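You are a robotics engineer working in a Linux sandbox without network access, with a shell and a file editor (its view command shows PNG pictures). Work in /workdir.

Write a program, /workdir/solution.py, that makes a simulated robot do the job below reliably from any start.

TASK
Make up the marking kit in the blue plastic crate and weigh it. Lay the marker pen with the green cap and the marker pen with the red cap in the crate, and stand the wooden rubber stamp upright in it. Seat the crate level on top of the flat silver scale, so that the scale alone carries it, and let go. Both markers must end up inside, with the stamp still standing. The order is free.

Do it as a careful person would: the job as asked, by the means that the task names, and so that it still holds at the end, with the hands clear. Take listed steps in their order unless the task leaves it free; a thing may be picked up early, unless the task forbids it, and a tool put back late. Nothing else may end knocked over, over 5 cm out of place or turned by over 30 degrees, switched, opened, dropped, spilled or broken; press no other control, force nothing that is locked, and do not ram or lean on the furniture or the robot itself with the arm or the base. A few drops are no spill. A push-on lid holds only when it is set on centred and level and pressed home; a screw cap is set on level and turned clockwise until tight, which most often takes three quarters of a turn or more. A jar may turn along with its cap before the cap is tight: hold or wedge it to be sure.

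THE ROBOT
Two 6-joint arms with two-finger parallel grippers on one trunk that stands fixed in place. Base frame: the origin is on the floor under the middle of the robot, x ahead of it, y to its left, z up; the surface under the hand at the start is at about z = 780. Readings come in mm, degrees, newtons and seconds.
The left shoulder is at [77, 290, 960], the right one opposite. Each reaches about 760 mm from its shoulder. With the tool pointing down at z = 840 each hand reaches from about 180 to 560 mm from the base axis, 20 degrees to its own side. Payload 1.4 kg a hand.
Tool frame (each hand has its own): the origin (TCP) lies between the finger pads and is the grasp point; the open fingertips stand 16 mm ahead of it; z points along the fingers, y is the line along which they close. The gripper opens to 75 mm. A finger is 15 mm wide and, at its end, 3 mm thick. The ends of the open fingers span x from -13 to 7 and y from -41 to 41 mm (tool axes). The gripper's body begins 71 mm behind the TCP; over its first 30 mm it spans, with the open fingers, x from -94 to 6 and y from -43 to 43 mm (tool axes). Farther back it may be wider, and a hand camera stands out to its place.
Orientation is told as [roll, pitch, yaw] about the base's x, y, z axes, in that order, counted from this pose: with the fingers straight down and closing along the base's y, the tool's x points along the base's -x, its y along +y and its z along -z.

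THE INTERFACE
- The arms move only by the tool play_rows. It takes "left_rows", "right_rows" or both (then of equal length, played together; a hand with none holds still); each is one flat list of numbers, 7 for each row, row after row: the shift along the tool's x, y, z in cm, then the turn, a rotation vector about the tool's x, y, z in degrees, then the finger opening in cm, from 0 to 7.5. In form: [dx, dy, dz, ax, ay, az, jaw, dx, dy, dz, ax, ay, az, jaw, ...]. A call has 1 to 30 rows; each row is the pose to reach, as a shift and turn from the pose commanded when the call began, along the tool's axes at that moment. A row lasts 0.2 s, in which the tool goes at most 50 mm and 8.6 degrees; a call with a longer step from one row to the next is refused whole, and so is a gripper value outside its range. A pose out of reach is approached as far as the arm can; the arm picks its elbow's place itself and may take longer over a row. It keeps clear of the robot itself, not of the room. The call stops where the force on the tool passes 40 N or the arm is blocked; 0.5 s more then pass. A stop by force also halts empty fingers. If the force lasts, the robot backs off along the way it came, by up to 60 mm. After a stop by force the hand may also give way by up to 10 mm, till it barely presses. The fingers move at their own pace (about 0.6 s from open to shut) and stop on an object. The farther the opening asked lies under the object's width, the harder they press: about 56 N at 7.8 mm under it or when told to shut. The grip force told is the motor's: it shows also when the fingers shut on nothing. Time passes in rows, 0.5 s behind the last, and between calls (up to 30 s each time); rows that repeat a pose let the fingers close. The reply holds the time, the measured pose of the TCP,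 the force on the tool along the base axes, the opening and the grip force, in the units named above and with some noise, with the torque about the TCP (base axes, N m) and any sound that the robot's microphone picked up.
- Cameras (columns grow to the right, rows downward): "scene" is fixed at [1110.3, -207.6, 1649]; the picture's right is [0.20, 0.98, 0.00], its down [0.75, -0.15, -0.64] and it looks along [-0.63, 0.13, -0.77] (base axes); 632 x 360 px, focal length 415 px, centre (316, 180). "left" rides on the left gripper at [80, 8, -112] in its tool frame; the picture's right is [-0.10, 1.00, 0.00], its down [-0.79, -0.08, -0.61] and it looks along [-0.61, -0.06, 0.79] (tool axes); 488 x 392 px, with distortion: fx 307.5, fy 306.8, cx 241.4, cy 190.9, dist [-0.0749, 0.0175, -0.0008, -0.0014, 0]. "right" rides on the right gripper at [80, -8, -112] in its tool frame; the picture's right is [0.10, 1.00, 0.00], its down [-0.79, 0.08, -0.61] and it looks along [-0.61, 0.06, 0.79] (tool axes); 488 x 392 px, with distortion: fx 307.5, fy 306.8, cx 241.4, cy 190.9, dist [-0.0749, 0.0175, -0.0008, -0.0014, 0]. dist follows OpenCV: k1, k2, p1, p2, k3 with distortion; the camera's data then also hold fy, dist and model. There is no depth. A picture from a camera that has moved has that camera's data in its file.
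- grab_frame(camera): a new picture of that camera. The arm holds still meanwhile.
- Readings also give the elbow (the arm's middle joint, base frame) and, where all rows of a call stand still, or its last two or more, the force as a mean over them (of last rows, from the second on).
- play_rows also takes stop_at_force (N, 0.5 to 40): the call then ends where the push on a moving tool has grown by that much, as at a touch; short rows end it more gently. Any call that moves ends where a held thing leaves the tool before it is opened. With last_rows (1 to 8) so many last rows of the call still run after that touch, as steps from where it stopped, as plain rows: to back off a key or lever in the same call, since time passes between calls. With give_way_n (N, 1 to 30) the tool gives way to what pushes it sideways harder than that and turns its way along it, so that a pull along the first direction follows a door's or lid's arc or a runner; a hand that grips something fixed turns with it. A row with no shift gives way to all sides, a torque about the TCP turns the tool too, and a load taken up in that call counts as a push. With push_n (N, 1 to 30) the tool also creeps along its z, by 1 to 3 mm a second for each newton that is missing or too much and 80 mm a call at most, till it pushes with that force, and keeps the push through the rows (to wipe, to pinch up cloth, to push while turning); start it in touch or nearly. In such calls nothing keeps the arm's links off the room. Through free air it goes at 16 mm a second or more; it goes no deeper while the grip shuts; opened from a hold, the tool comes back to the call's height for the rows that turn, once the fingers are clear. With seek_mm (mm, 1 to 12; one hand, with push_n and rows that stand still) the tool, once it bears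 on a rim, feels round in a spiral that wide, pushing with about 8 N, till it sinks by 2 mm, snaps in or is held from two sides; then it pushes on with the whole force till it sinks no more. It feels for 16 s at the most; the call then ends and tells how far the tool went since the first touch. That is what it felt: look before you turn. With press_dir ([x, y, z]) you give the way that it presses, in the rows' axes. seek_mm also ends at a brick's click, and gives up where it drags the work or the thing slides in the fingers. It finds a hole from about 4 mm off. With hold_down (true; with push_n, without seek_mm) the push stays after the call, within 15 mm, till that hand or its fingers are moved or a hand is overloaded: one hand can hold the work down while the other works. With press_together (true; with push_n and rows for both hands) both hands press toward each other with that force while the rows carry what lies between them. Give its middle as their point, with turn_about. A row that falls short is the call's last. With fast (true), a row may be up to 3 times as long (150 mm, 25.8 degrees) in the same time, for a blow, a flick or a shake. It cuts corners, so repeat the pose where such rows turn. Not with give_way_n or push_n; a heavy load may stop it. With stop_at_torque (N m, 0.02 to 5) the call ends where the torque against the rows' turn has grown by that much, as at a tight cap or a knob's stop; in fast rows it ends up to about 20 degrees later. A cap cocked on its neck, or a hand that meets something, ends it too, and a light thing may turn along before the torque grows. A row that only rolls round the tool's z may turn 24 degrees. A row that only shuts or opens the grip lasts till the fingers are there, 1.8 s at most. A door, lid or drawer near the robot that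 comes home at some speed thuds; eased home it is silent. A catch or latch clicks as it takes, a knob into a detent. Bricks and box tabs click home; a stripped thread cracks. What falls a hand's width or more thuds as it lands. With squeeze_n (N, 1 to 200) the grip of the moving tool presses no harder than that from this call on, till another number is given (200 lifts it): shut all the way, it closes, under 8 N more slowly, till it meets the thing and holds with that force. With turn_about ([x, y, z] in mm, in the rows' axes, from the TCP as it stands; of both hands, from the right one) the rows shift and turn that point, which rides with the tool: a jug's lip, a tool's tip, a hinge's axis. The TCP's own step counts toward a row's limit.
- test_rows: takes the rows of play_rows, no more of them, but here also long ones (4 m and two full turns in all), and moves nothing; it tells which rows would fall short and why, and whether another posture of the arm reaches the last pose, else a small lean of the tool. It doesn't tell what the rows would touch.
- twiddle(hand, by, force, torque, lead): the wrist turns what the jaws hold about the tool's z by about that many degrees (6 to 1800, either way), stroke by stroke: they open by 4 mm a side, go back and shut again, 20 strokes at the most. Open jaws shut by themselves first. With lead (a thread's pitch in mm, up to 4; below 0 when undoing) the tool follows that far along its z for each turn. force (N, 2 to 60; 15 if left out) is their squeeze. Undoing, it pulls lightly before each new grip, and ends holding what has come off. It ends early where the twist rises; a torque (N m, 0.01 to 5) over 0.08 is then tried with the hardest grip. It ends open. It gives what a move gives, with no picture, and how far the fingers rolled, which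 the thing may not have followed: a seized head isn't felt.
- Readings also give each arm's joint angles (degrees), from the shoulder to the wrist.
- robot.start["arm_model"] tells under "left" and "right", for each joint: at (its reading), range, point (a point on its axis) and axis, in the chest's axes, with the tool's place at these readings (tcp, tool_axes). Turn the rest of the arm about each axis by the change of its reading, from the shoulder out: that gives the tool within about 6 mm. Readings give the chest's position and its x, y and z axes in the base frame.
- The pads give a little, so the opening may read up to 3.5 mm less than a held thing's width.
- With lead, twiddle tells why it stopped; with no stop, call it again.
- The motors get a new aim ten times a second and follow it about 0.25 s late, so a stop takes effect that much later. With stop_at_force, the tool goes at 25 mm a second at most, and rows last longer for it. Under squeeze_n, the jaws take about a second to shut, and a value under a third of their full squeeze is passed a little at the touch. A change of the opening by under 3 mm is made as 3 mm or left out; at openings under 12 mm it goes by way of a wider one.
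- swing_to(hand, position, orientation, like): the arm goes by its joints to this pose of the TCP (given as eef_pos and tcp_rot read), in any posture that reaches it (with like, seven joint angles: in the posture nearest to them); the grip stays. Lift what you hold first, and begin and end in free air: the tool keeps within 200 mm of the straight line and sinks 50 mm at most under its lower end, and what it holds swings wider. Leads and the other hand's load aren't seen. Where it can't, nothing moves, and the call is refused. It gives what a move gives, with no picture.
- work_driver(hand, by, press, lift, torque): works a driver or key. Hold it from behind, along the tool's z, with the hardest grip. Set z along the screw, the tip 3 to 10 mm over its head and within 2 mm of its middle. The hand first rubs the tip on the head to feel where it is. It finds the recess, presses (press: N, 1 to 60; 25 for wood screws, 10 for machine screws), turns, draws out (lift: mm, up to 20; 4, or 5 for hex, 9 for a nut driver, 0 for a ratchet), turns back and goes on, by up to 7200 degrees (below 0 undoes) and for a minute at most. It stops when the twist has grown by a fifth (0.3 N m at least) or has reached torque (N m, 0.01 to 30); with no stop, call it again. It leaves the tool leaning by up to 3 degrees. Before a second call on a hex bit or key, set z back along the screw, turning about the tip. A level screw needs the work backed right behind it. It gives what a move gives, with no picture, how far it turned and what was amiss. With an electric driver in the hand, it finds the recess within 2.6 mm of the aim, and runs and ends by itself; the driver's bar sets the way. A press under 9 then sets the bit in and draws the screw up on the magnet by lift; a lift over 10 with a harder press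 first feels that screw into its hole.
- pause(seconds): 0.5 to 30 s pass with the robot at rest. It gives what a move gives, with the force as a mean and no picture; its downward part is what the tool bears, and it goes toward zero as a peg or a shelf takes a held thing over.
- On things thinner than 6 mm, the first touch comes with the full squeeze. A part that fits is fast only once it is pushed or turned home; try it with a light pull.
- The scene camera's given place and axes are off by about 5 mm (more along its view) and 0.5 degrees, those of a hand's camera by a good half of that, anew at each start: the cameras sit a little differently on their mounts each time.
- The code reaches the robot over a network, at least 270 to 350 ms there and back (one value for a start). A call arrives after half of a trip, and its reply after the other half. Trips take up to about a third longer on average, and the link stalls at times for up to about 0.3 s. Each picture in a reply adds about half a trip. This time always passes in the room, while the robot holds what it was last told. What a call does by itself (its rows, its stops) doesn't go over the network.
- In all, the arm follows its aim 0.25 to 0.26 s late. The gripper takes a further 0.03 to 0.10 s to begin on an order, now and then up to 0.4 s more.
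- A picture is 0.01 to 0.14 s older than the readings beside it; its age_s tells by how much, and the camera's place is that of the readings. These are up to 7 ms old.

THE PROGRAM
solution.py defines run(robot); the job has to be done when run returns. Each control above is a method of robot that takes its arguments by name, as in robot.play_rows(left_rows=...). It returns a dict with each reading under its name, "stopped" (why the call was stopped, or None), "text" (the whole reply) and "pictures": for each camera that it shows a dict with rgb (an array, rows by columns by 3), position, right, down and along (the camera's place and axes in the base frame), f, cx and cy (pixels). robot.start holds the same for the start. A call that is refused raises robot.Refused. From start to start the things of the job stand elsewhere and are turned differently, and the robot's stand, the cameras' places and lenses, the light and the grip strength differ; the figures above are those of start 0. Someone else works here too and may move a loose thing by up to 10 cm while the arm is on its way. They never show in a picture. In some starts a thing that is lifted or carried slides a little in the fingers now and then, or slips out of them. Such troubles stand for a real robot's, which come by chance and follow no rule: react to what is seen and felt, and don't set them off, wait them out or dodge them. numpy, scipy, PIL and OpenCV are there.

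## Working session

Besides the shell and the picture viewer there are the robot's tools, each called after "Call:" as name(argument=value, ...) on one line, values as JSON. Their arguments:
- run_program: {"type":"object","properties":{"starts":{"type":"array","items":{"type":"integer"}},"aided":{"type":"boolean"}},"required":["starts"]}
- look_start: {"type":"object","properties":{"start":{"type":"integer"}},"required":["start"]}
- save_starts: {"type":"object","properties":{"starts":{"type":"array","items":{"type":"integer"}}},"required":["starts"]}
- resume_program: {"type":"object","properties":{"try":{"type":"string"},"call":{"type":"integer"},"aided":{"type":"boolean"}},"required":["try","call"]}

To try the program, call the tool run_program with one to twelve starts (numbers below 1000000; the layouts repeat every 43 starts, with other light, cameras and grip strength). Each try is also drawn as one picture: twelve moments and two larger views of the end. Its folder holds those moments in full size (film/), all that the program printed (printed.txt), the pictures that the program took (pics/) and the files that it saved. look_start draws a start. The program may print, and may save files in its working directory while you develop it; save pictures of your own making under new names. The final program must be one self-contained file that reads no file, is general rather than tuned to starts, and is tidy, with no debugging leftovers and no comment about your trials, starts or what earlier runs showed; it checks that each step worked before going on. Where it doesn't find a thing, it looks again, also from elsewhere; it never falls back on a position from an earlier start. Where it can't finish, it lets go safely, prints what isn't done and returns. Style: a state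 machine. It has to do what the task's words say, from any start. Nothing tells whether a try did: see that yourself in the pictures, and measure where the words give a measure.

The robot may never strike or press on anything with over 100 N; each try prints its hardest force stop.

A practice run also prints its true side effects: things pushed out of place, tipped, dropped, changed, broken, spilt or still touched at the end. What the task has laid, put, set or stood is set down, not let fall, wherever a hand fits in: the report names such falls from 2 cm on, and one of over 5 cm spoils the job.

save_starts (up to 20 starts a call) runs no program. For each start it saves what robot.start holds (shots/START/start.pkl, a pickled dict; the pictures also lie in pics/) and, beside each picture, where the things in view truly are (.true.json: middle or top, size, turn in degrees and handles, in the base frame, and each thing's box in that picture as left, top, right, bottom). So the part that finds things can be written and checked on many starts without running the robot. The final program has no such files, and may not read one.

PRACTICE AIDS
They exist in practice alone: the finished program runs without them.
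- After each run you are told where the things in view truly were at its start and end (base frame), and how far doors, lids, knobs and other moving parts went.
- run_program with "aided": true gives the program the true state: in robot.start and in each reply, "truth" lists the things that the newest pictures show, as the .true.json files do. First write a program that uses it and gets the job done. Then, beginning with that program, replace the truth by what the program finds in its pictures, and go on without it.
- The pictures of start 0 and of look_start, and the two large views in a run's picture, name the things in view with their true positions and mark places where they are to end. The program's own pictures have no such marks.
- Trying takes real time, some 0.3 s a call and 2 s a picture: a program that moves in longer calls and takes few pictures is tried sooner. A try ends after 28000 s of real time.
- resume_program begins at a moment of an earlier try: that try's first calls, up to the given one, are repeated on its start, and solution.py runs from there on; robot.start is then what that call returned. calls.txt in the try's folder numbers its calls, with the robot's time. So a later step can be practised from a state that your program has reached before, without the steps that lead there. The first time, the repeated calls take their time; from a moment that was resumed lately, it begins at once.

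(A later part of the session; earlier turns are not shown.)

```bash
cd /workdir; cat src/d_plan.py
```

```text
# ---------------------------------------------------------------- planning

PAD, KNOB_PAD = np.array([-2.0, 0.0, 7.0]), np.array([-3.0, 0.0, -3.0])
DRAW_LEAN, SEAT_LEAN = rad(11), rad(8)


class Thing:
    """A part of the kit: where it is or seems to be, and its pose in the crate once it is there."""

    def __init__(self, name):
        self.name = name
        self.pose = self.in_crate = None
        self.sure = self.fell = False
        self.tries = self.relays = 0

    @property
    def upright(self):
        return self.pose.R[2, 2] > 0.9

    @property
    def packed(self):
        return self.in_crate is not None and self.upright

    def fits(self, width):
        return self.widths[0] < width < self.widths[1]

    def balls(self, pose):
        return np.column_stack([pose.to_base(self.shape[:, :3]), self.shape[:, 3]])


class Pen(Thing):
    """A marker, named by its cap's colour. Its pose is that of its middle."""
    shape = grid(np.linspace(-59, 59, 8), [0], [0], [PEN_RADIUS])
    widths, jaw, hover, reach, sure_score = (12, 25), 50.0, 70.0, 640.0, 0.42
    rise, grip, grip_span, most_roll = PEN_RADIUS, np.zeros(3), 40.0, rad(28)
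    landings = [(Pose(np.zeros(3), turn('x', rad(roll))), (roll / 25) ** 2) for roll in range(-27, 28, 9)]

    @property
    def title(self):
        return f'the {self.name} marker'

    def box(self):
        return Box(self.pose, np.array([PEN_HALF, PEN_RADIUS, PEN_RADIUS]))

    def retreat(self, axes):
        """The shift that frees open fingers, with these axes, from the thing."""
        return 45 * UP

    def fit(self, view, floor):
        return fit_pen(view, self.name, floor)

    def grasps(self, side, boxes):
        return flank_grasps(side, self, boxes)

    def levelled(self, hold):
        """A pose in the tool frame that the thing has as good as the given one, and that suits a set-down."""
        return hold @ Pose(np.zeros(3), turn('x', np.arctan2(hold.R[2, 1], -hold.R[2, 2])))


class Stamp(Thing):
    """The rubber stamp. Its pose is that of the middle of its sole."""
    title = 'the stamp'
    shape = np.array([[0, 0, KNOB_HEIGHT, KNOB_RADIUS], [-16, 0, 15, 19], [16, 0, 15, 19], [0, 0, 36, 9]])
    widths, jaw, hover, reach, sure_score = (25, 39), WIDE_OPEN, 105.0, 550.0, 0.55
    rise, grip, grip_span, most_roll = 0.0, 13 * UP, 8.0, rad(20)
    landings = [(Pose(UP * half * abs(np.sin(rad(lean))), turn(axis, rad(lean))), (lean / easy) ** 2)
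                for axis, half, easy, leans in (('y', 31, 9, (-24, -12, 0, 12, 24)), ('x', 16, 5, (-10, 10))) for lean in leans]

    def box(self):
        return Box.standing(self.pose, [31, KNOB_RADIUS], KNOB_HEIGHT + KNOB_RADIUS)

    def retreat(self, axes):
        return -self.hover * axes[..., 2]

    def fit(self, view, floor):
        upright = fit_stamp(view, floor)
        if upright[1] > 0.75:
            return upright
        lying = max((fit_stamp(view, floor, rest) for rest in STAMP_RESTS if rest != 'upright'), key=lambda fit: fit[1])
        return lying if lying[1] > max(upright[1] + 0.06, 0.62) else upright

    def grasps(self, side, boxes):
        return (flank_grasps(side, self, boxes) if self.upright else []) + knob_grasps(side, self, boxes)

    def levelled(self, hold):
        return hold


@dataclass
class Choice:
    """A tool pose with its cost, the pose that the thing has with it, and the grip's force."""
    cost: float = np.inf
    tool: Pose = None
    thing: Pose = None
    squeeze: float = 40.0


def crate_walls(crate):
    (long, wide), half = CRATE_HALF, CRATE_WALL / 2
    return [Box.standing(crate @ Pose(sign * np.array(middle)), size, CRATE_HEIGHT) for sign in (1, -1)
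            for middle, size in (([long - half, 0, 0], [half, wide]), ([0, wide - half, 0], [long, half]))]


def rate(side, places, axes, backs, boxes, ground, jaw, load=NO_LOAD, room=40.0, least=6.0):
    """The cost of tool poses and of the straight ways back from them: near joint limits, boxes or the ground."""
    stops = places + np.multiply.outer([0, 0.5, 1], np.broadcast_to(backs, places.shape))
    joints, slack = inverse(side, stops, np.broadcast_to(axes, stops.shape + (3,)))
    slack = slack.min(0)
    costs = np.full(len(places), np.inf)
    able = slack > 0
    if able.any():
        middles, radii = body_balls(side, joints[:, able], jaw, load)
        free = gaps(middles, radii, boxes)
        ends = len(load) + 6
        height = (middles[0, :, ends:, 2] - radii[ends:]).min(-1) - ground
        tips, body = free[..., :ends].min((0, 2)), free[..., ends:].min((0, 2))
        cost = (4 * ramp(tips, 0.7 * room, 0) ** 2 + 8 * ramp(body, room, 0) ** 2 + 4 * ramp(height, 22, 0) ** 2
                + 1.5 * ramp(slack[able], rad(14), 0) ** 2)
        costs[able] = np.where((tips > 0) & (body > least) & (height > 6), cost, np.inf)
    return costs


def best_of_each(kinds, costs):
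    """For each kind that has a finite cost, the index of its least."""
    return [np.where(kinds == kind, costs, np.inf).argmin() for kind in np.unique(kinds[np.isfinite(costs)])]


def flank_grasps(side, thing, boxes):
    """The best grasp across a marker, or across the stamp's block, for each pitch of the fingers along it."""
    along, flip, skew, roll, pitch = grid(
        thing.grip_span * np.linspace(-1, 1, 5), [0, np.pi], rad([-24, -12, 0, 12, 24]),
        thing.most_roll * np.linspace(-1, 1, 9), rad(np.arange(-45, 31, 7.5))).T
    yaw = thing.pose.yaw + flip + skew
    axes = tool_axes(yaw, roll, pitch)
    grips = thing.grip + np.outer(along, [1, 0, 0])
    places = thing.pose.to_base(grips) - axes @ PAD
    costs = (1.6 * (along / thing.grip_span) ** 2 + (skew / rad(14)) ** 2 * (1 + (pitch / rad(25)) ** 2)
             + 2.4 * (roll / thing.most_roll) ** 2 + (pitch / rad(35)) ** 2
             + rate(side, places, axes, -thing.hover * axes[..., 2], boxes, thing.pose.p[2] - thing.rise, thing.jaw))
    grasps = []
    for i in best_of_each(pitch, costs):
        tool = Pose(places[i], axes[i])
        held = turn('z', yaw[i]) @ turn('x', roll[i]) @ turn('z', flip[i])
        grasps.append(Choice(costs[i], tool, Pose(tool.to_base(PAD) - held @ grips[i], held)))
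    return grasps


def knob_grasps(side, stamp, boxes):
    """The best grasp of the stamp's knob, which is the less firm hold, for each slant of the fingers to its handle."""
    yaw, roll, pitch = grid(rad(np.arange(0, 360, 10)), rad(np.arange(-24, 25, 8)), rad(np.arange(-50, 51, 10))).T
    axes = tool_axes(yaw, roll, pitch)
    knob = stamp.pose.to_base(UP * KNOB_HEIGHT)
    handle = stamp.pose.R[:, 2] @ axes
    aside, slant = np.arcsin(handle[:, 1]), np.arctan2(handle[:, 0], -handle[:, 2])
    places = knob - axes @ KNOB_PAD
    ground = min(stamp.pose.p[2], knob[2] - KNOB_RADIUS)
    costs = (9 + (aside / rad(18)) ** 2 + (roll / rad(40)) ** 2 + (pitch / rad(35)) ** 2
             + rate(side, places, axes, -stamp.hover * axes[..., 2], boxes, ground, stamp.jaw))
    costs[(np.abs(aside) > rad(25)) | (np.abs(slant) > rad(75))] = np.inf
    kinds = 100 * np.round(aside / rad(16)) + np.round(slant / rad(10))
    return [Choice(costs[i], Pose(places[i], axes[i]), stamp.pose, 20.0) for i in best_of_each(kinds, costs)]


def plan_set_down(side, thing, hold, spots, spot_costs, boxes, most=np.inf):
    """The best way, below a cost, to set down a thing, held at a pose in the tool frame, on a spot (x, y, z, yaw)."""
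    best = Choice()
    middles, spins = spots[:, :3] + UP * thing.rise, turn('z', spots[:, 3])
    for landing, extra in sorted(thing.landings, key=lambda option: option[1]):
        if extra < min(best.cost, most):
            tool = landing @ thing.levelled(hold).inverse()
            places, axes = middles + spins @ tool.p, spins @ tool.R
            costs = extra + spot_costs + rate(
                side, places, axes, thing.retreat(axes), boxes, spots[0, 2], thing.jaw - 8, thing.balls(hold), room=45, least=14)
            i = costs.argmin()
            if costs[i] < best.cost:
                best = Choice(costs[i], Pose(places[i], axes[i]), Pose(middles[i], spins[i]))
    return best


def plan_transfer(side, thing, spots, spot_costs, boxes):
    """The best grasp that allows the thing to be set down on one of the spots, with the cost of both, and that set-down."""
    best, best_landing = Choice(), Choice()
    for grasp in sorted(thing.grasps(side, boxes), key=lambda choice: choice.cost):
        if grasp.cost < best.cost:
            landing = plan_set_down(side, thing, grasp.tool.inverse() @ grasp.thing, spots, spot_costs, boxes, best.cost - grasp.cost)
            grasp.cost += landing.cost
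            if grasp.cost < best.cost:
                best, best_landing = grasp, landing
    return best, best_landing


def plan_rake(side, pen, boxes, near_edge):
    """A pose of the shut fingers behind a pen that can't be grasped, and the pull that brings it nearer."""
    best, best_pull = Choice(), None
    toward = unit((shoulder(side) - pen.pose.p) * [1, 1, 0])
    normal = pen.pose.R[:, 1] * np.sign(pen.pose.R[:, 1] @ toward)
    yaw, roll, pitch = grid(rad(np.arange(0, 360, 12)), rad(np.arange(-60, 61, 6)), rad(np.arange(-48, 49, 8))).T
    axes = tool_axes(yaw, roll, pitch)
    for slant, length in grid(rad([-45, -22, 0, 22, 45]), [70, 130]):
        pull = length * turn('z', slant) @ normal
        swept = np.vstack([pen.balls(pen.pose.shifted(share * pull)) for share in (0.3, 0.6, 0.9)])
        if gaps(swept[:, :3], swept[:, 3], boxes).min() < 15 or pull @ toward < 25 or pen.pose.p[0] + pull[0] < near_edge + 130:
            continue
        places = pen.pose.p - 34 * unit(pull) / np.cos(slant) - 6 * UP - FINGERTIP * axes[..., 2]
        costs = sum(rate(side, places, axes, back, boxes, TABLE, 0.0) for back in (45 * UP, pull))
        costs += (np.arccos(-axes[:, 2, 2]) / rad(22)) ** 2 + (slant / rad(30)) ** 2 - pull @ toward / 50
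        i = costs.argmin()
        if costs[i] < best.cost:
            best, best_pull = Choice(costs[i], Pose(places[i], axes[i])), pull
    return best, best_pull


def plan_look(side, point, boxes, walls):
    """A tool pose from which the hand's camera sees a point, past the fingers and the crate's walls."""
    yaw, roll, pitch, distance = grid(
        rad(np.arange(-150, 151, 15)), rad([-30, -15, 0, 15, 30]), rad(np.arange(-50, 21, 10)), [260, 320, 390, 470]).T
    axes = tool_axes(yaw, roll, pitch)
    sight = axes @ unit(np.array([-0.34, 0, 0.94]))
    places = point - distance[:, None] * sight - axes @ [80, 8 * SIDES[side], -112]
    line = point - np.arange(40, 300, 15)[:, None, None] * sight
    costs = ((np.arccos(-sight[:, 2]) / rad(30)) ** 2 + ((distance - 260) / 150) ** 2 + (roll / rad(40)) ** 2
             + 6 * ramp(gaps(line, 0, walls).min(0), 35, 0) ** 2
             + rate(side, places, axes, np.zeros(3), boxes, TABLE + 60, WIDE_OPEN, room=70, least=30))
    i = costs.argmin()
    return Choice(costs[i], Pose(places[i], axes[i]))


def support_margin(scale, points):
    """How far points lie inside the outline of the scale."""
    return (SCALE_HALF - np.abs(scale.to_local(at_height(points, TABLE))[..., :2])).min(-1)


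def parcel_gap(stands, parcels):
    """For a stack of crate stands, the distance of the crate's foot from the nearest parcel."""
    foot = spread(stands, at_height(outline(CRATE_HALF, 14, 20)[0], 0), TABLE + 40)
    return gaps(foot, 0, parcels).min(-1)


def seat_for_crate(scale, parcels, yaw_now):
    """The stand on the scale that is nearest to its middle and leaves room to the parcels."""
    dx, dy, yaw = grid(np.arange(-45, 1, 5), np.arange(0, 61, 5), rad([-6, -3, 0, 3, 6])).T
    stands = np.stack([scale.p[0] + dx, scale.p[1] + dy, yaw, 0 * yaw], -1)
    far = ramp(scale.p[0], 550, 750)
    costs = (((dx + 25 * far) / 25) ** 2 + ((dy - 10) / 30) ** 2 + (yaw / rad(4)) ** 2 + ((yaw - yaw_now) / rad(12)) ** 2
             + (np.maximum(28 - parcel_gap(stands, parcels), 0) / 7) ** 2
             + (np.maximum(60 - support_margin(scale, stands[:, :2]), 0) / 8) ** 2)
    return stands[costs.argmin()]


def drawn_stand(stand, seat, share):
    """The crate's stand, with its right side raised, at a share of the way to its seat."""
    between = stand + share * (seat - stand)
    between[3] = np.interp(np.linalg.norm(seat[:2] - between[:2]), [0, 70], [SEAT_LEAN, DRAW_LEAN])
    return between


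def overreach(stands, loads):
    """How far crate stands lie beyond the easy reach of the arms for their loads, which are (side, thing)."""
    return np.max([np.linalg.norm(stands[..., :2] - shoulder(side)[:2], axis=-1) - thing.reach
                   for side, thing in loads], axis=0)


def stand_within_reach(stand, loads, boxes, near_edge):
    """A stand nearer to the robot, that the crate can be slid to without meeting anything."""
    dx, dy, yaw = grid(np.arange(-200, 1, 10), np.arange(-30, 61, 10), [0, -stand[2] / 2, -stand[2]]).T
    stands = stand + np.stack([dx, dy, yaw, 0 * yaw], -1)
    rim = at_height(outline(CRATE_HALF, 14, 15)[0], 0)
    free = np.min([gaps(spread(stand + share * (stands - stand), rim, TABLE + 9), 0, boxes) for share in (0.4, 0.7, 1)], (0, 2))
    costs = ((np.maximum(overreach(stands, loads) + 15, 0) / 20) ** 2 + (dx / 150) ** 2 + (dy / 40) ** 2
             + (stands[:, 2] / rad(12)) ** 2 + (np.maximum(40 - free, 0) / 10) ** 2
             + (np.maximum(near_edge + 80 - stands[:, 0], 0) / 5) ** 2)
    return stands[costs.argmin()]


def wall_retreat(axes):
    """The shift that takes open fingers, with these axes, off a wall of the crate."""
    return -70 * unit(axes[..., 2] - UP)


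def plan_crate_grip(side, stand, seat, scale, boxes):
    """The tool's pose on the right wall, in the crate's frame, that serves for the whole way to the seat."""
    along, pitch, depth = grid(np.arange(-160, 41, 10), rad(np.arange(-60, -4, 5)), [18, 25, 32]).T
    local_axes = tool_axes(0 * pitch, 0 * pitch, pitch)
    local = np.stack([along, np.full_like(along, CRATE_WALL / 2 - CRATE_HALF[1]), CRATE_HEIGHT - depth], -1)
    balls = hand_balls(side, WIDE_OPEN)
    free = gaps(local[:, None] + balls[:, :3] @ np.swapaxes(local_axes, 1, 2), balls[:, 3], crate_walls(Pose(np.zeros(3))))
    free = free.min(-1)
    costs = np.where(free > 2, (along / 90) ** 2 + ((depth - 28) / 12) ** 2 + 3 * ramp(free, 18, 0) ** 2, np.inf)
    for crate in (crate_pose(stand, scale), crate_pose(seat, scale)):
        axes = crate.R @ local_axes
        costs += rate(side, crate.to_base(local), axes, wall_retreat(axes), boxes, TABLE, WIDE_OPEN)
    for share in (0, 0.5, 1):
        crate = crate_pose(drawn_stand(stand, seat, share), scale)
        costs += rate(side, crate.to_base(local), crate.R @ local_axes, 12 * UP, boxes, TABLE, CRATE_WALL)
    i = costs.argmin()
    return Choice(costs[i], Pose(local[i], local_axes[i]))
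```

```bash
cd /workdir; cat src/e_job.py
```

```text
# ---------------------------------------------------------------- the job

ROBOT_PLATE = Box(Pose(np.array([60.0, 0.0, 865.0])), np.array([110.0, 440.0, 30.0]))
PARKED = {side: Pose(*forward(side, rad([40 * sign, -25, 105, 75, 90, 0]))[:2]) for side, sign in SIDES.items()}
YAWS = rad(np.arange(0, 360, 15))
CRATE_SPOTS = grid(np.arange(-140, 61, 20), np.arange(-100, 101, 20), [CRATE_FLOOR], YAWS)
BEST_SPOTS = {'green': (0, -55), 'red': (-100, -15), 'stamp': (-10, 55)}
EASY = 6.0
MOST_TRIES, MOST_SETBACKS, MOST_STEPS = 7, 14, 150


def backed(tool, distance):
    return tool @ Pose(-distance * UP)


@dataclass
class Sighting:
    pose: Pose = None
    score: float = 0.0
    inside: bool = False


class Job:
    """The state machine: each state is a method that returns the next state."""

    def __init__(self, robot):
        self.robot = robot
        self.arms = {side: Arm(robot, side) for side in SIDES}
        self.things = [Pen('green'), Pen('red'), Stamp('stamp')]
        self.stand = self.scale = self.goal = None
        self.parcels = []
        self.near_edge, self.left_edge = np.inf, -np.inf
        self.side = self.arm = self.thing = self.plan = self.hold = None
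        self.into_crate = self.to_scale = self.checked = False
        self.setbacks = self.crate_grips = 0

    def run(self):
        state = self.begin
        for _ in range(MOST_STEPS):
            try:
                state = state()
            except (Setback, self.robot.Refused) as trouble:
                print(f'Setback in {state.__name__}: {trouble}')
                self.setbacks += 1
                state = self.recover if self.setbacks < MOST_SETBACKS else self.finish
            if state is None:
                return
        self.finish()

    # ---- what is known

    @property
    def crate(self):
        return crate_pose(self.stand, self.scale)

    @property
    def seated(self):
        return (self.stand is not None and self.scale is not None and abs(self.stand[3]) < rad(3)
                and support_margin(self.scale, self.stand[:2]) > 45 and parcel_gap(self.stand[None], self.parcels)[0] > 4)

    @property
    def waiting(self):
        return [thing for thing in self.things if (thing.fell or not thing.packed) and thing.tries < MOST_TRIES]

    def over_crate(self, place):
        return bool((np.abs(self.crate.to_local(place)[:2]) < CRATE_HALF - CRATE_WALL).all())

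    def floor_at(self, place, inside):
        if inside:
            return self.crate.to_base([*self.crate.to_local(place)[:2], CRATE_FLOOR])[2]
        return TABLE + SCALE_HEIGHT * (self.scale is not None and support_margin(self.scale, place[:2]) > 0)

    def fixtures(self):
        """The robot's plate, the scale, the parcels, and the part of the bench that is not known to be clear."""
        boxes = [ROBOT_PLATE] + self.parcels
        if self.scale is not None:
            boxes.append(Box.standing(self.scale, SCALE_HALF, SCALE_HEIGHT))
        if np.isfinite(self.left_edge):
            boxes += [Box.standing(Pose.flat(760, self.left_edge + beyond + 200, TABLE), [250, 200], height)
                      for beyond, height in ((75, 105), (200, 230))]
        return boxes

    def obstacles(self, without=None):
        walls = crate_walls(self.crate) if self.stand is not None else []
        return self.fixtures() + walls + [t.box() for t in self.things if t.pose is not None and t is not without]

    def side_for(self, place):
        return 'left' if place[1] > np.clip(self.stand[1], -60, 60) else 'right'

    # ---- looking

    def overview(self, reply=None):
        """A picture of the scene camera, with what the arms cover marked as unseen."""
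        view = View((reply or self.robot.grab_frame(camera='scene'))['pictures']['scene'])
        for side, arm in self.arms.items():
            view.hide(*body_balls(side, arm.joints, arm.width, arm.load))
        return view

    def find_crate(self, view, held_lean=None):
        """Bring the crate's stand up to date. Returns how far it lies from the one known before."""
        stand = fit_crate(view, self.scale, held_lean or 0.0, self.stand)
        if stand is not None and held_lean is None and (lean := resting_lean(stand, self.scale)):
            stand = fit_crate(view, self.scale, lean, stand)
        if stand is None:
            raise Setback('the crate is not in sight')
        change = np.inf if self.stand is None else np.linalg.norm((stand - self.stand)[:3] * [1, 1, 200])
        self.stand = stand
        for thing in self.things:
            if thing.in_crate is not None:
                thing.pose = self.crate @ thing.in_crate
        return change

    def find_scale(self, view):
        """Bring the scale and the parcel beside it up to date; if the crate should cover it, it has to show clearly."""
        crate = Box.standing(self.crate, CRATE_HALF, CRATE_HEIGHT)
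        covered = self.scale is not None and crate.distance(self.scale.p + 30 * UP) < 70
        middle = np.array([620.0, -270, TABLE]) if self.scale is None else self.scale.p - [0, 150 * covered, 0]
        scale, score = fit_plate(view, SCALE_HALF, TABLE + SCALE_HEIGHT, middle, 270 if self.scale is None else 160, crate)
        if score > (0.48 if covered else 0.36):
            self.scale = scale
            label, score = fit_plate(view, LABEL_HALF, TABLE + PARCEL_HEIGHT, scale.p + [100, -250, 0], 150, crate, bright=True)
            if score > 0.3:
                self.parcels = [Box.standing(label, PARCEL_HALF, PARCEL_HEIGHT)]
            elif not self.parcels:
                self.parcels = [Box.standing(Pose.flat(*scale.p[:2] + [100, -210], TABLE), PARCEL_HALF, PARCEL_HEIGHT)]

    def spot(self, thing, view):
        """A thing as a picture shows it, on whatever carries it there."""
        pose, score = thing.fit(view, TABLE)
        if pose is None:
            return Sighting()
        eye, rim = view.pose.p, self.crate.p[2] + CRATE_HEIGHT
        entry = eye + np.clip((eye[2] - rim) / (eye[2] - pose.p[2]), 0, 1) * (pose.p - eye)
        inside = self.over_crate(pose.p) or self.over_crate(entry)
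        if (floor := self.floor_at(pose.p, inside)) > TABLE:
            pose, score = thing.fit(view, floor)
        return Sighting(pose, score, inside) if score > 0.25 else Sighting()

    def record(self, thing, seen):
        thing.pose, thing.sure = seen.pose or thing.pose, seen.score > thing.sure_score
        thing.in_crate = self.crate.inverse() @ seen.pose if thing.sure and seen.inside else None
        if thing.sure and not seen.inside and not thing.fell:
            self.near_edge = min(self.near_edge, seen.pose.p[0])
            if seen.pose.p[0] > 470:
                self.left_edge = max(self.left_edge, (thing.balls(seen.pose)[:, 1] + 9).max())

    def look_at(self, point):
        """A hand camera's picture of a point, or None if no hand can take one."""
        side = self.side_for(point)
        choice = plan_look(side, point, self.obstacles(), crate_walls(self.crate))
        if not np.isfinite(choice.cost):
            return None
        arm = self.take_turn(side)
        arm.reach(choice.tool, self.obstacles())
        return arm.look()

    # ---- moving

    def park(self, arm):
        if np.linalg.norm(arm.pose.p - PARKED[arm.side].p) > 60:
            arm.reach(PARKED[arm.side], self.obstacles())
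            arm.settle_at(PARKED[arm.side])

    def take_turn(self, side):
        """Clear the other arm away and give the work to this one."""
        self.park(self.arms[OTHER[side]])
        self.arm = self.arms[side]
        return self.arm

    def spots_for(self, side, thing, into_crate):
        """Spots (x, y, z, yaw) for a thing, and their costs: across the crate, or near the arm and pointing at it."""
        if into_crate:
            spots = np.column_stack([self.crate.to_base(CRATE_SPOTS[:, :3]), CRATE_SPOTS[:, 3] + self.stand[2]])
            return spots, ((CRATE_SPOTS[:, :2] - BEST_SPOTS[thing.name]) ** 2).sum(-1) / 90 ** 2 + np.cos(CRATE_SPOTS[:, 3]) ** 2 / 2
        across = self.stand[1] + SIDES[side] * np.arange(240, 421, 30)
        spots = grid(max(self.near_edge + 50, 400) + np.arange(0, 121, 30), across, [TABLE], YAWS)
        x, y = (spots[:, :2] - shoulder(side)[:2]).T
        return spots, ((np.hypot(x, y) - 380) / 110) ** 2 + np.sin(spots[:, 3] - np.arctan2(y, x)) ** 2

    def options(self, thing):
        """Ways to move a thing, as (grasp, side, into the crate): straight in, or first to a handier place."""
        def transfer(side, what, into_crate):
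            return plan_transfer(side, what, *self.spots_for(side, thing, into_crate), self.obstacles(thing))

        near = self.side_for(thing.pose.p)
        for side in (near, OTHER[near]):
            yield transfer(side, thing, True)[0], side, True
        if thing.relays < 3:
            grasp, landing = transfer(near, thing, False)
            if np.isfinite(grasp.cost):
                moved = copy.copy(thing)
                moved.pose = landing.thing
                grasp.cost = 2 + 0.8 * grasp.cost + min(transfer(near, moved, True)[0].cost, 20)
                yield grasp, near, False

    def close_in(self, arm, thing, tool):
        """Near a tool pose by stages, keeping it true to the thing as the hand's camera sees it.

        Returns the corrected pose, or None if the thing is not where it was planned for.
        """
        planned = thing.pose
        for distance in (thing.hover - 38, 17):
            seen = self.spot(thing, arm.look())
            if seen.pose is None:
                thing.sure = False
                return None
            change = seen.pose @ planned.inverse()
            now = Pose(seen.pose.p, turn('z', wrap(change.yaw, np.pi if thing.upright else 2 * np.pi)) @ planned.R)
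            tool, planned = now @ planned.inverse() @ tool, now
            if (change.R[2, 2] < 0.95 or np.linalg.norm(now.p - thing.pose.p) > 45 or now.angle_to(thing.pose) > rad(20)
                    or inverse(arm.side, tool.p, tool.R)[1] < 0):
                self.record(thing, seen)
                return None
            arm.nudge(backed(tool, distance), 12)
        thing.pose = planned
        return tool

    # ---- states: getting to know the bench

    def begin(self):
        self.find_crate(self.overview(self.robot.start))
        self.near_edge, self.left_edge = self.stand[0] - 170, self.stand[1] + 230
        return self.survey

    def survey(self):
        for arm in self.arms.values():
            self.park(arm)
        view = self.overview()
        self.find_crate(view)
        self.find_scale(view)
        for thing in self.things:
            if thing.in_crate is None:
                seen = self.spot(thing, view)
                if seen.score > thing.sure_score or not thing.sure:
                    self.record(thing, seen)
        return self.choose

    def search(self):
        """Look for the thing with the hand cameras: where it seemed to be, then round the crate and in it."""
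        thing = self.thing
        first = -1 if thing.name == 'green' else 1
        beside = [(x, sign * y, 0) for sign in (first, -first) for x, y in ((-150, 260), (50, 260), (-60, 400))]
        points = list(self.crate.to_base(beside[:3] + [(-70, 0, 0), (80, 0, 0)] + beside[3:] + [(-270, 0, 0)]))
        for point in ([thing.pose.p] if thing.pose is not None else []) + points:
            view = self.look_at(point)
            seen = self.spot(thing, view) if view else Sighting()
            if seen.score > thing.sure_score:
                self.record(thing, seen)
                return self.choose
        thing.tries += 2
        raise Setback(f'{thing.title} is not to be found')

    def search_scale(self):
        for point in self.crate.to_base([(0, -320, 0), (-100, -380, 0), (80, -380, 0)]):
            view = self.look_at(point)
            if view:
                self.find_scale(view)
            if self.scale is not None:
                return self.choose
        raise Setback('the scale is not to be found')

    def choose(self):
        """Decide what comes next: a search, a thing to move, or the crate."""
        if self.scale is None:
            return self.search_scale
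        waiting = self.waiting
        for self.thing in waiting:
            if not self.thing.sure:
                return self.search
        if not waiting:
            if self.seated or self.crate_grips >= MOST_TRIES:
                return self.finish if self.checked else self.check_kit
            self.to_scale, self.goal = True, seat_for_crate(self.scale, self.parcels, self.stand[2])
            return self.grip_crate
        loads = [(self.side_for(thing.pose.p), thing) for thing in waiting]
        if overreach(self.stand, loads) > 35 and self.crate_grips < 2 and not self.to_scale:
            self.goal = stand_within_reach(self.stand, loads, self.fixtures() + [t.box() for t in waiting], self.near_edge)
            if overreach(self.goal, loads) < overreach(self.stand, loads) - 20:
                return self.grip_crate
        return self.choose_thing

    def choose_thing(self):
        """Take the first thing that is easy to move, else the least hard one."""
        self.plan, self.thing, self.checked = Choice(), self.waiting[0], False
        for thing, (choice, side, into_crate) in ((t, option) for t in self.waiting for option in self.options(t)):
            if choice.cost < self.plan.cost:
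                self.plan, self.thing, self.side, self.into_crate = choice, thing, side, into_crate
            if choice.cost < EASY:
                break
        self.thing.tries += 1
        if np.isfinite(self.plan.cost):
            return self.pick
        if isinstance(self.thing, Pen) and not self.thing.packed:
            return self.rake
        self.thing.tries += 2
        raise Setback(f'no grasp reaches {self.thing.title}')

    # ---- states: the markers and the stamp

    def rake(self):
        """Draw a marker that no grasp reaches toward the arm with the shut fingers."""
        thing = self.thing
        side = self.side_for(thing.pose.p)
        choice, pull = plan_rake(side, thing, self.obstacles(thing), self.near_edge)
        if pull is None:
            raise Setback(f'{thing.title} is out of reach')
        arm = self.take_turn(side)
        arm.set_jaw(0.0, squeeze_n=20)
        arm.reach(choice.tool.shifted(45 * UP), self.obstacles())
        arm.nudge(choice.tool, 8)
        arm.move(arm.aim.shifted(pull), 6)
        arm.shift(55 * UP, 20)
        thing.sure = False
        return self.survey

    def pick(self):
        thing, grasp = self.thing, self.plan
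        arm = self.take_turn(self.side)
        arm.set_jaw(thing.jaw)
        arm.reach(backed(grasp.tool, thing.hover), self.obstacles())
        tool = self.close_in(arm, thing, grasp.tool)
        if tool is None:
            return self.choose
        arm.nudge(tool.shifted(-6 * UP), 6)
        arm.set_jaw(0.0, squeeze_n=grasp.squeeze)
        if not thing.fits(arm.width):
            raise Setback(f'the fingers did not get {thing.title} ({arm.width:.0f} mm)')
        self.hold = arm.pose.inverse() @ (arm.pose @ grasp.tool.inverse() @ grasp.thing).shifted((tool.p - arm.pose.p) * UP)
        arm.load = thing.balls(self.hold)
        thing.pose = thing.in_crate = None
        thing.sure = False
        arm.shift(10 * UP - 45 * arm.pose.R[:, 2])
        return self.carry

    def carry(self):
        """Bring the held thing over its place, with a last look at the crate before the hand goes in."""
        arm, thing = self.arm, self.thing
        self.plan = plan_set_down(arm.side, thing, self.hold, *self.spots_for(arm.side, thing, self.into_crate), self.obstacles())
        if not np.isfinite(self.plan.cost):
            raise Setback(f'there is no room to set down {thing.title}')
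        way = arm.way_to(self.plan.tool.shifted(thing.retreat(self.plan.tool.R)), self.obstacles())
        outside = [i for i, pose in enumerate(way) if pose.p[2] > TABLE + CRATE_HEIGHT + 60] if self.into_crate else []
        if outside:
            arm.follow(way[:outside[-1] + 1])
            way = way[outside[-1] + 1:]
            if self.find_crate(self.overview()) > 15:
                return self.carry
        arm.follow(way)
        if not thing.fits(arm.width):
            raise Setback(f'{thing.title} has slipped')
        return self.set_down

    def set_down(self):
        arm, thing, tool = self.arm, self.thing, self.plan.tool
        arm.nudge(tool.shifted(14 * UP), 10)
        arm.nudge(tool.shifted(-2 * UP), 4)
        arm.load, thing.pose, thing.fell = NO_LOAD, self.plan.thing, False
        thing.relays += not self.into_crate
        arm.set_jaw(thing.jaw - 8)
        arm.shift(thing.retreat(tool.R))
        self.record(thing, self.spot(thing, arm.look()))
        return self.survey

    # ---- states: the crate

    def grip_crate(self):
        """Pinch the crate's right wall."""
        self.crate_grips += 1
        self.checked = False
        arm = self.take_turn('right')
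        grip = plan_crate_grip('right', self.stand, self.goal, self.scale, self.fixtures())
        if not np.isfinite(grip.cost):
            raise Setback('the crate is out of reach')
        tool = self.crate @ grip.tool
        arm.set_jaw(WIDE_OPEN)
        arm.reach(tool.shifted(wall_retreat(tool.R) + 10 * self.crate.R[:, 1]), self.obstacles())
        if self.find_crate(self.overview()) > 15:
            return self.survey
        rim = self.crate @ Pose(np.array([grip.tool.p[0], -CRATE_HALF[1], CRATE_HEIGHT]))
        seen, score = fit_rim(arm.look(), rim)
        if score > 0.4:
            tool = seen @ rim.inverse() @ tool
        for share in (0.7, 0.25, 0):
            arm.nudge(tool.shifted(share * wall_retreat(tool.R)), 8)
        arm.set_jaw(0.0, squeeze_n=200)
        if not 5 < arm.width < 18:
            raise Setback(f'the fingers did not get the wall of the crate ({arm.width:.0f} mm)')
        self.find_crate(self.overview())
        self.hold = self.crate.inverse() @ arm.pose
        return self.raise_crate if self.to_scale else self.draw_crate

    def haul(self, stand, step):
        """Change the hand's aim by what the held crate lacks of a stand, and see where that has brought it."""
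        arm, (_, _, yaw, lean) = self.arm, self.stand
        grip = crate_pose([*stand[:2], yaw, stand[3]], self.scale).to_base(self.hold.p)
        lack = grip - [*self.crate.to_base(self.hold.p)[:2], arm.pose.p[2]]
        twist = np.clip(0.7 * (stand[2] - yaw), -rad(4), rad(4)) * (arm.aim.angle_to(arm.read) < rad(10))
        spin = turn('z', yaw + twist) @ turn('x', lean - stand[3]) @ turn('z', -yaw)
        arm.move(Pose(arm.aim.p + lack, spin @ arm.aim.R), step)
        if not 5 < arm.width < 18:
            raise Setback('the crate has slipped')
        self.stand[3] = stand[3]
        self.find_crate(self.overview(), stand[3])
        return grip[2] - arm.pose.p[2]

    def raise_crate(self):
        """Tip the crate up till its right side is well above the scale."""
        for _ in range(4):
            if self.haul(drawn_stand(self.stand, self.goal, 0), 5) < 5:
                return self.draw_crate
        raise Setback('the crate does not come up')

    def draw_crate(self):
        for _ in range(9):
            way = np.linalg.norm((self.goal - self.stand)[:2])
            if way < 13:
                break
            stand = drawn_stand(self.stand, self.goal, min(0.8 + way / 400, 75 / way))
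            stand[2:] = self.goal[2], stand[3] * self.to_scale
            self.haul(stand, 8)
        return self.lower_crate

    def lower_crate(self):
        arm = self.arm
        for lean in rad([3, 0, 0]) if self.to_scale else []:
            if self.haul(np.append((self.stand + 0.7 * (self.goal - self.stand))[:3], lean), 3) > -4 and not lean:
                break
        arm.move(arm.read, 6)
        arm.set_jaw(WIDE_OPEN)
        arm.shift(wall_retreat(arm.pose.R))
        return self.survey

    # ---- states: the end

    def check_kit(self):
        """See that each thing is still in the seated crate as it should be."""
        views = [self.overview()]
        for thing in self.things:
            seen = max((self.spot(thing, view) for view in views), key=lambda sighting: sighting.score)
            if seen.score < thing.sure_score and thing.pose is not None:
                views += filter(None, [self.look_at(thing.pose.p)])
                seen = self.spot(thing, views[-1])
            self.record(thing, seen)
        self.checked = True
        return self.survey

    def recover(self):
        """Let go of whatever is held, get the hands clear, and look again."""
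        if self.stand is None:
            return self.begin
        if self.arm is not None:
            self.let_go(self.arm)
        return self.survey

    def let_go(self, arm):
        """Lower a held thing till it touches, open the fingers and draw back."""
        if len(arm.load):
            thing, floor = self.thing, self.floor_at(arm.pose.p, self.over_crate(arm.pose.p))
            thing.pose, thing.fell = Pose.flat(*arm.pose.p[:2], floor), True
            if thing.fits(arm.width):
                lowest = min(arm.pose.to_base(arm.load[:, :3])[:, 2] - arm.load[:, 3])
                arm.play(arm.aim.line_to(arm.read.shifted((floor - lowest) * UP), 5), stop_at_force=20)
        arm.load = NO_LOAD
        arm.set_jaw(max(arm.jaw, 60.0))
        if arm.pose.p[2] < TABLE + CRATE_HEIGHT + 25:
            arm.play(arm.aim.line_to(arm.read.shifted(wall_retreat(arm.pose.R)), 10))

    def finish(self):
        for arm in self.arms.values():
            try:
                if arm is self.arm and arm.jaw == 0:
                    self.let_go(arm)
                self.park(arm)
            except (Setback, self.robot.Refused) as trouble:
                print(f'The {arm.side} arm stays where it is: {trouble}')
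        lacking = [f'{thing.title} is not in the crate as it should be' for thing in self.things if not thing.packed]
        lacking += [] if self.seated else ['the crate is not seated on the scale']
        print('Not done: ' + '; '.join(lacking) if lacking else 'Done: the kit is in the crate, and the crate on the scale.')


def run(robot):
    Job(robot).run()
```

```bash
cd /workdir; cat dev/hook.py; cat dev/build.sh dev/s.sh dev/ed.py; cat dev/allviews.py dev/shape.py dev/hp.py dev/pics.py
```

```text
# ======== dev hook
import time as _time
_T={};_DQ=False
_L=open('log.txt','w')
def _log(*a):
    print(*a,file=_L,flush=True)
def _f(v,n=0):return '['+' '.join('%.*f'%(n,x) for x in np.ravel(v))+']'
def _truth(r):
    for t in r.get('truth') or []:
        k={'plastic crate':'crate','kitchen scale':'scale','rubber stamp':'stamp'}.get(t['name'],t['name'])
        if k=='marker pen':
            c=np.array(t['centre']);known=[n for n in('red','green') if n in _T]
            pens=[u for u in r['truth'] if u['name']=='marker pen']
            if len(known)<2:k='red' if c[1]>0 else 'green'
            elif len(pens)==2:
                o=np.array([u for u in pens if u is not t][0]['centre']);P=_T.get('_p') or {n:np.array(_T[n]['centre']) for n in known}
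                d=lambda a,b:np.sqrt(np.linalg.norm(a-b))
                k='red' if d(c,P['red'])+d(o,P['green'])<d(c,P['green'])+d(o,P['red']) else 'green'
            else:
                k=min(known,key=lambda n:np.linalg.norm(c-_T[n]['centre']))
                if _T.get('_held') in known and np.linalg.norm(c-_T[k]['centre'])>15:k=_T['_held']
        _T[k]=t
    if 'red' in _T and 'green' in _T:_T['_p']={n:np.array(_T[n]['centre']) for n in('red','green')}
class _Robot:
    def __init__(s,r):s.r=r;s.start=r.start;s.Refused=r.Refused;s.n=0;s.last=r.start;s.pics=0;s.t=0;_truth(r.start)
    def __getattr__(s,k):
        def f(**kw):
            r=getattr(s.r,k)(**kw);s.n+=1;s.last=r;s.t=r.get('clock',s.t);_truth(r)
            if k=='grab_frame':s.pics+=1;_log('   #%d pic %s'%(s.n,kw['camera']))
            if r.get('stopped'):_log('   #%d STOPPED'%s.n,r['stopped'])
            for x in r:
                if ' hand' in x:_log('   #%d SHORT'%s.n,x,r[x])
            if 'sound' in r.get('text','') or 'thud' in r.get('text',''):_log('   #%d'%s.n,[l for l in r['text'].split('\n') if 'sound' in l or 'thud' in l])
            return r
        return f
def _wrap_state(name):
    g=getattr(Job,name)
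    def f(self):
        _log('%s #%d t=%.0f'%(name,self.robot.n,self.robot.t),self.thing.name if self.thing and name in('pick','search','rake') else '')
        if name=='pick':
            _T['_held']=self.thing.name
            _log('   plan cost %.1f tilt %.0f into=%s tool'%(self.plan.cost,np.degrees(np.arccos(-self.plan.tool.R[2,2])),self.into_crate),_f(self.plan.tool.p),self.side[0]+' sq%d'%self.plan.squeeze)
        if name=='set_down':_log('   plan cost %.1f tilt %.0f'%(self.plan.cost,np.degrees(np.arccos(min(1,-self.plan.tool.R[2,2])))),'at',_f(self.crate.to_local(self.plan.thing.p)))
        if name=='grip_crate':_log('   goal',_f(self.goal*[1,1,57.3,57.3]))
        try:return g(self)
        except Exception as e:_log('   !!',repr(e));raise
    f.__name__=name;setattr(Job,name,f)
for _n in 'begin survey search search_scale choose choose_thing rake pick carry set_down grip_crate raise_crate draw_crate lower_crate check_kit recover finish'.split():_wrap_state(_n)
_spot=Job.spot
def _spot2(self,thing,view):
    s=_spot(self,thing,view);pose,score=s.pose,s.score;t=_T.get(thing.name);o='   spot %s %.2f'%(thing.name,score)
    if pose is not None:
        c=pose.to_base(UP*39*(thing.name=='stamp'))
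        o+=' '+_f(pose.p)+' yaw %.0f up %.1f%s'%(np.degrees(pose.yaw),pose.R[2,2],' IN'*s.inside)
        if t:o+=' err '+_f(c[:2]-t['centre'][:2])+' %.0f'%np.degrees(wrap(pose.yaw-rad(t['yaw']),np.pi))
    if t:o+=' | true %s tilt %s'%(_f(t['centre']),t.get('tilt'))
    _log(o);return s
Job.spot=_spot2
_fc=Job.find_crate
def _fc2(self,view,*a):
    c=_fc(self,view,*a);t=_T.get('crate');o='   crate '+_f(self.stand*[1,1,57.3,57.3],1)
    if t:o+=' err '+_f(self.crate.to_base([0,0,85])-t['centre'])+' %.1f'%np.degrees(wrap(self.stand[2]-rad(t['yaw']),np.pi))+' tilt %s'%t.get('tilt')
    if self.arm is not None and len(self.arm.load) and self.thing.name in _T:
        t=_T[self.thing.name];h=self.hold.p if self.thing.name!='stamp' else self.hold.to_base(UP*39)
        o+='\n   held: model '+_f(h)+' true '+_f(self.arm.pose.to_local(t['centre']))+' tilt %s'%t.get('tilt')
    if a and 'scale' in _T:o+=' scale '+_f(_T['scale']['centre'][:2])+(' stamp %s'%_T['stamp'].get('tilt') if 'stamp' in _T else '')
    _log(o);return c
Job.find_crate=_fc2
def _logged(name,fmt):
    g=globals()[name]
    def f(*a,**k):
        r=g(*a,**k);_log('   '+name,fmt(r,a));return r
    globals()[name]=f
_logged('fit_rim',lambda r,a:_f((a[1].inverse()@r[0]).p,1)+' %.1f %.2f'%(np.degrees((a[1].inverse()@r[0]).yaw),r[1]))
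_logged('fit_plate',lambda r,a:_f(r[0].p)+' %.0f %.2f'%(np.degrees(r[0].yaw),r[1])+(' true '+_f(_T['scale']['centre']) if 'scale' in _T and a[1] is SCALE_HALF else ''))
_logged('plan_crate_grip',lambda r,a:'%.1f '%r.cost+_f(r.tool.p)+' tilt %.0f'%np.degrees(np.arccos(-r.tool.R[2,2])))
_play=Arm.play
def _play2(self,poses,*a,**k):
    r=_play(self,poses,*a,**k);g=poses[-1];l=self.robot.last
    _log('   #%d %s n=%d at'%(self.robot.n,self.side[0],len(poses)),_f(self.pose.p),'off',_f(self.read.p-g.p),_f(Rotation.from_matrix(self.read.R@g.R.T).as_rotvec(degrees=True)),*(['dq',_f(np.degrees(self.joints-inverse(self.side,g.p,g.R)[0]),1)] if _DQ else []),'F',_f(l[self.side+'_ft_force']),'w %.1f'%self.width)
    return r
Arm.play=_play2
_nudge=Arm.nudge
def _nudge2(self,goal,*a):
    _nudge(self,goal,*a);_log('      nudge miss',_f(self.pose.p-goal.p,1))
Arm.nudge=_nudge2
def run(robot):
    job=Job(_Robot(robot));job.run()
    print('calls',job.robot.n,'pics',job.robot.pics,'clock',job.robot.t,'setbacks',job.setbacks)
#!/bin/bash
cd /workdir
python3 - "$1" <<'P'
import sys
parts=[open(f'src/{f}.py').read().strip('\n') for f in 'a_head b_vision c_motion d_plan e_job'.split()]
if sys.argv[1]=='dev':parts.append(open('dev/hook.py').read().strip('\n'))
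open('solution.py','w').write('\n\n\n'.join(parts)+'\n')
P
python3 -c "import solution" && wc -l solution.py
#!/bin/bash
# short summary of logs: dev/s.sh runs/009*
for d in "$@"; do echo "== $d"; grep -E "^[a-z]|!!|STOPPED|SHORT|plan cost|thud|sound" $d/log.txt | grep -vE "^(choose|survey|begin|carry|draw_crate|lower_crate|raise_crate)" | sed -E 's/ t=[0-9]+//; s/^ +//; s/plan cost/c/; s/into=True tool//; s/into=False tool/RELAY/' | tr '\n' ';' | cut -c1-1500; echo; done
class Ed:
    def __init__(s,p):s.p='/workdir/'+p;s.s=open(s.p).read()
    def rep(s,a,b):
        assert s.s.count(a)==1,(s.s.count(a),a)
        s.s=s.s.replace(a,b);s.save();return s
    def cut(s,a,b,new):
        i=s.s.index(a);j=s.s.index(b,i+1) if b else len(s.s);s.s=s.s[:i]+new+s.s[j:];s.save();return s
    def save(s):open(s.p,'w').write(s.s)
exec(open('dev/hp.py').read())
out=[]
for d in sorted(glob.glob('runs/0[0-9][0-9]_*')):
    if d<'runs/008' or not os.path.exists(d+'/log.txt') or d.startswith('runs/013'):continue
    for h in hand_views(d,('pick','search','set_down','check_kit')):
        out.append(dict(file=h['file'],hidden=h['view'].hidden,tool=(h['tool'].p,h['tool'].R),name=h['name'],true=h['true'],state=h['state'].split()[0],tilt=h['tilt']))
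pickle.dump(out,open('dev/views.pkl','wb'));print(len(out))
exec(open('dev/hp.py').read())
V=pickle.load(open('dev/views.pkl','rb'))
def ring(r,z):
    a=rad(np.arange(0,360,20));return np.stack([r*np.cos(a),r*np.sin(a),0*a+z],-1)
def parts(s):
    hx,hy,z0,z1,r0,zw,rw,z2,r2,R,zk=s
    o=outline(np.array([hx,hy]),3,400)[0]
    return [np.vstack([at_height(o,z0),at_height(o,z1)]),np.vstack([ring(r0,z1),ring(rw,zw)]),np.vstack([ring(rw,zw),ring(r2,z2)]),np.vstack([ring(r2,z2),ball(R,zk),[[0,0,zk+R]]])]
s0=np.array([31,16,4,22,9,30,6.5,40,8.5,17,61.])
S=[]
for h in V:
    if h['name']!='stamp' or h['tilt']!='0' or h['state']!='pick':continue
    v=View(pic(h['file']));v.hidden=h['hidden'];floor=h['true'][2]-39
    p,sc=fit_stamp(v,floor)
    if p is None or sc<.55:continue
    ray=p.p+35*UP-v.pose.p;va=np.degrees(np.arccos(-unit(ray)[2]))
    m=(v.colour['wood']>0.5)&(v.draw([p.p+ball(70,35)])>0);m&=v.light>np.median(v.light[m])-0.7
    S.append([v,ndimage.binary_fill_holes(m).astype(np.uint8),p,unit(ray),np.zeros(4),va,h])
S=sorted(S,key=lambda s:-s[5]);S=S[:14:2]+S[14::4];print([int(s[5]) for s in S])
def pose(x,u):return Pose.flat(*(x[2].p+[u[0],u[1],0]+u[3]*x[3]),x[2].yaw+rad(u[2]))
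s=s0.copy()
for it in range(3):
    P=parts(s)
    for x in S:
        c=lambda u:-overlap(x[0],x[1],[pose(x,u).to_base(q) for q in P])
        x[4],val=simplex(c,x[4],[3,3,5,12]);x[4],val=simplex(c,x[4],[2,2,3,5]);x.append(-val)
    print(np.round([x[-1] for x in S],2))
    free=[1,2,3,4,5,6,7,8,9]
    def c(t):
        q=s.copy();q[free]=t;P=parts(q)
        return -np.mean([overlap(x[0],x[1],[pose(x,x[4]).to_base(w) for w in P]) for x in S])
    t,val=simplex(c,s[free],[1]*len(free));s[free]=t;print(s.round(1),val)
for x in S:print(int(x[5]),x[6]['file'][5:],(x[2].p+39*UP-x[6]['true']).round(),(pose(x,x[4]).p+39*UP-x[6]['true']).round())
ims=[]
for x in S[:1]+S[3:6]+S[7:9]+S[11:12]+S[13:15]:
    rgb=pic(x[6]['file'])['rgb'].copy();dr=x[0].draw([pose(x,x[4]).to_base(w) for w in parts(s)])
    ys,xs=np.nonzero(dr);cy,cx=int(ys.mean()),int(xs.mean())
    crop=lambda a:cv2.resize(np.pad(a,((70,70),(50,50))+((0,0),)*(a.ndim-2))[cy:cy+140,cx:cx+100],None,fx=2,fy=2,interpolation=cv2.INTER_NEAREST)
    a=np.ascontiguousarray(crop(rgb));b=np.dstack([crop(x[1])*255,crop(dr)*255,crop(x[0].hidden)*200]).astype(np.uint8)
    ims.append(np.vstack([a,b]))
cv2.imwrite('dev/v.png',np.hstack(ims)[...,::-1])
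import glob,re,os
exec(open('dev/vis0.py').read())
for f in 'a_head b_vision c_motion d_plan'.split():exec(open(f'src/{f}.py').read())
def hand_views(d,states=('pick',)):
    files=sorted(f for f in glob.glob(d+'/pics/*.png') if not os.path.basename(f).startswith('000'))
    k=-1;state='';w=75;out=[];lines=open(d+'/log.txt').read().split('\n')
    for n,l in enumerate(lines):
        if re.match('[a-z]',l):state=l
        m=re.search(r' w ([\d.]+)$',l)
        if m:w=float(m[1])
        if ' pic ' in l:k+=1
        m=re.match(r'   spot (\w+) ([\d.]+).*true \[(.*)\] tilt (\S+)',l)
        if m and state.split()[0] in states and 'scene' not in files[k]:
            side='left' if 'left' in files[k] else 'right';v=View(pic(files[k]))
            ax=np.array([[-.1*SIDES[side],1,0],[-.79,-.08*SIDES[side],-.61],[-.61,-.06*SIDES[side],.79]]).T
            tool=v.pose@Pose(np.array([80,8*SIDES[side],-112.]),Rotation.from_matrix(ax).as_matrix()).inverse()
            finger=np.vstack([grid([-9,8],[-1.5,5],[17]),grid([-45,6],[-1.5,30],[-60])])+[0,w/2,0]
            v.hidden=v.draw([tool.to_base(p) for p in [finger,finger*[1,-1,1],grid([-95,6],[-68,68],[-59,-110])]])
            end=[x for x in lines[n:n+9] if re.search(r'n=4 at .* w (1\d|2\d|3[0-5])',x)]
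            out.append(dict(file=files[k],view=v,tool=tool,name=m[1],true=np.array(m[3].split(),float),state=state,tilt=m[4],end=re.search(r'at \S+ \S+ (\d+)\] off \S+ \S+ (\S+)\].* w (.*)',end[0]).groups() if end else ''))
    return out
# dev/pics.py run call1 call2 ... -> montage of pictures taken at those call numbers
import sys,glob,os,re,subprocess
d=sys.argv[1];files=sorted(f for f in glob.glob(d+'/pics/*.png') if not os.path.basename(f).startswith('000'))
nums=[int(m[1]) for m in re.finditer(r'#(\d+) pic',open(d+'/log.txt').read())]
sel=[files[nums.index(int(a))] for a in sys.argv[3:]]
subprocess.run(['python3','dev/mont.py',sys.argv[2],'1']+sel);print(sel)
```

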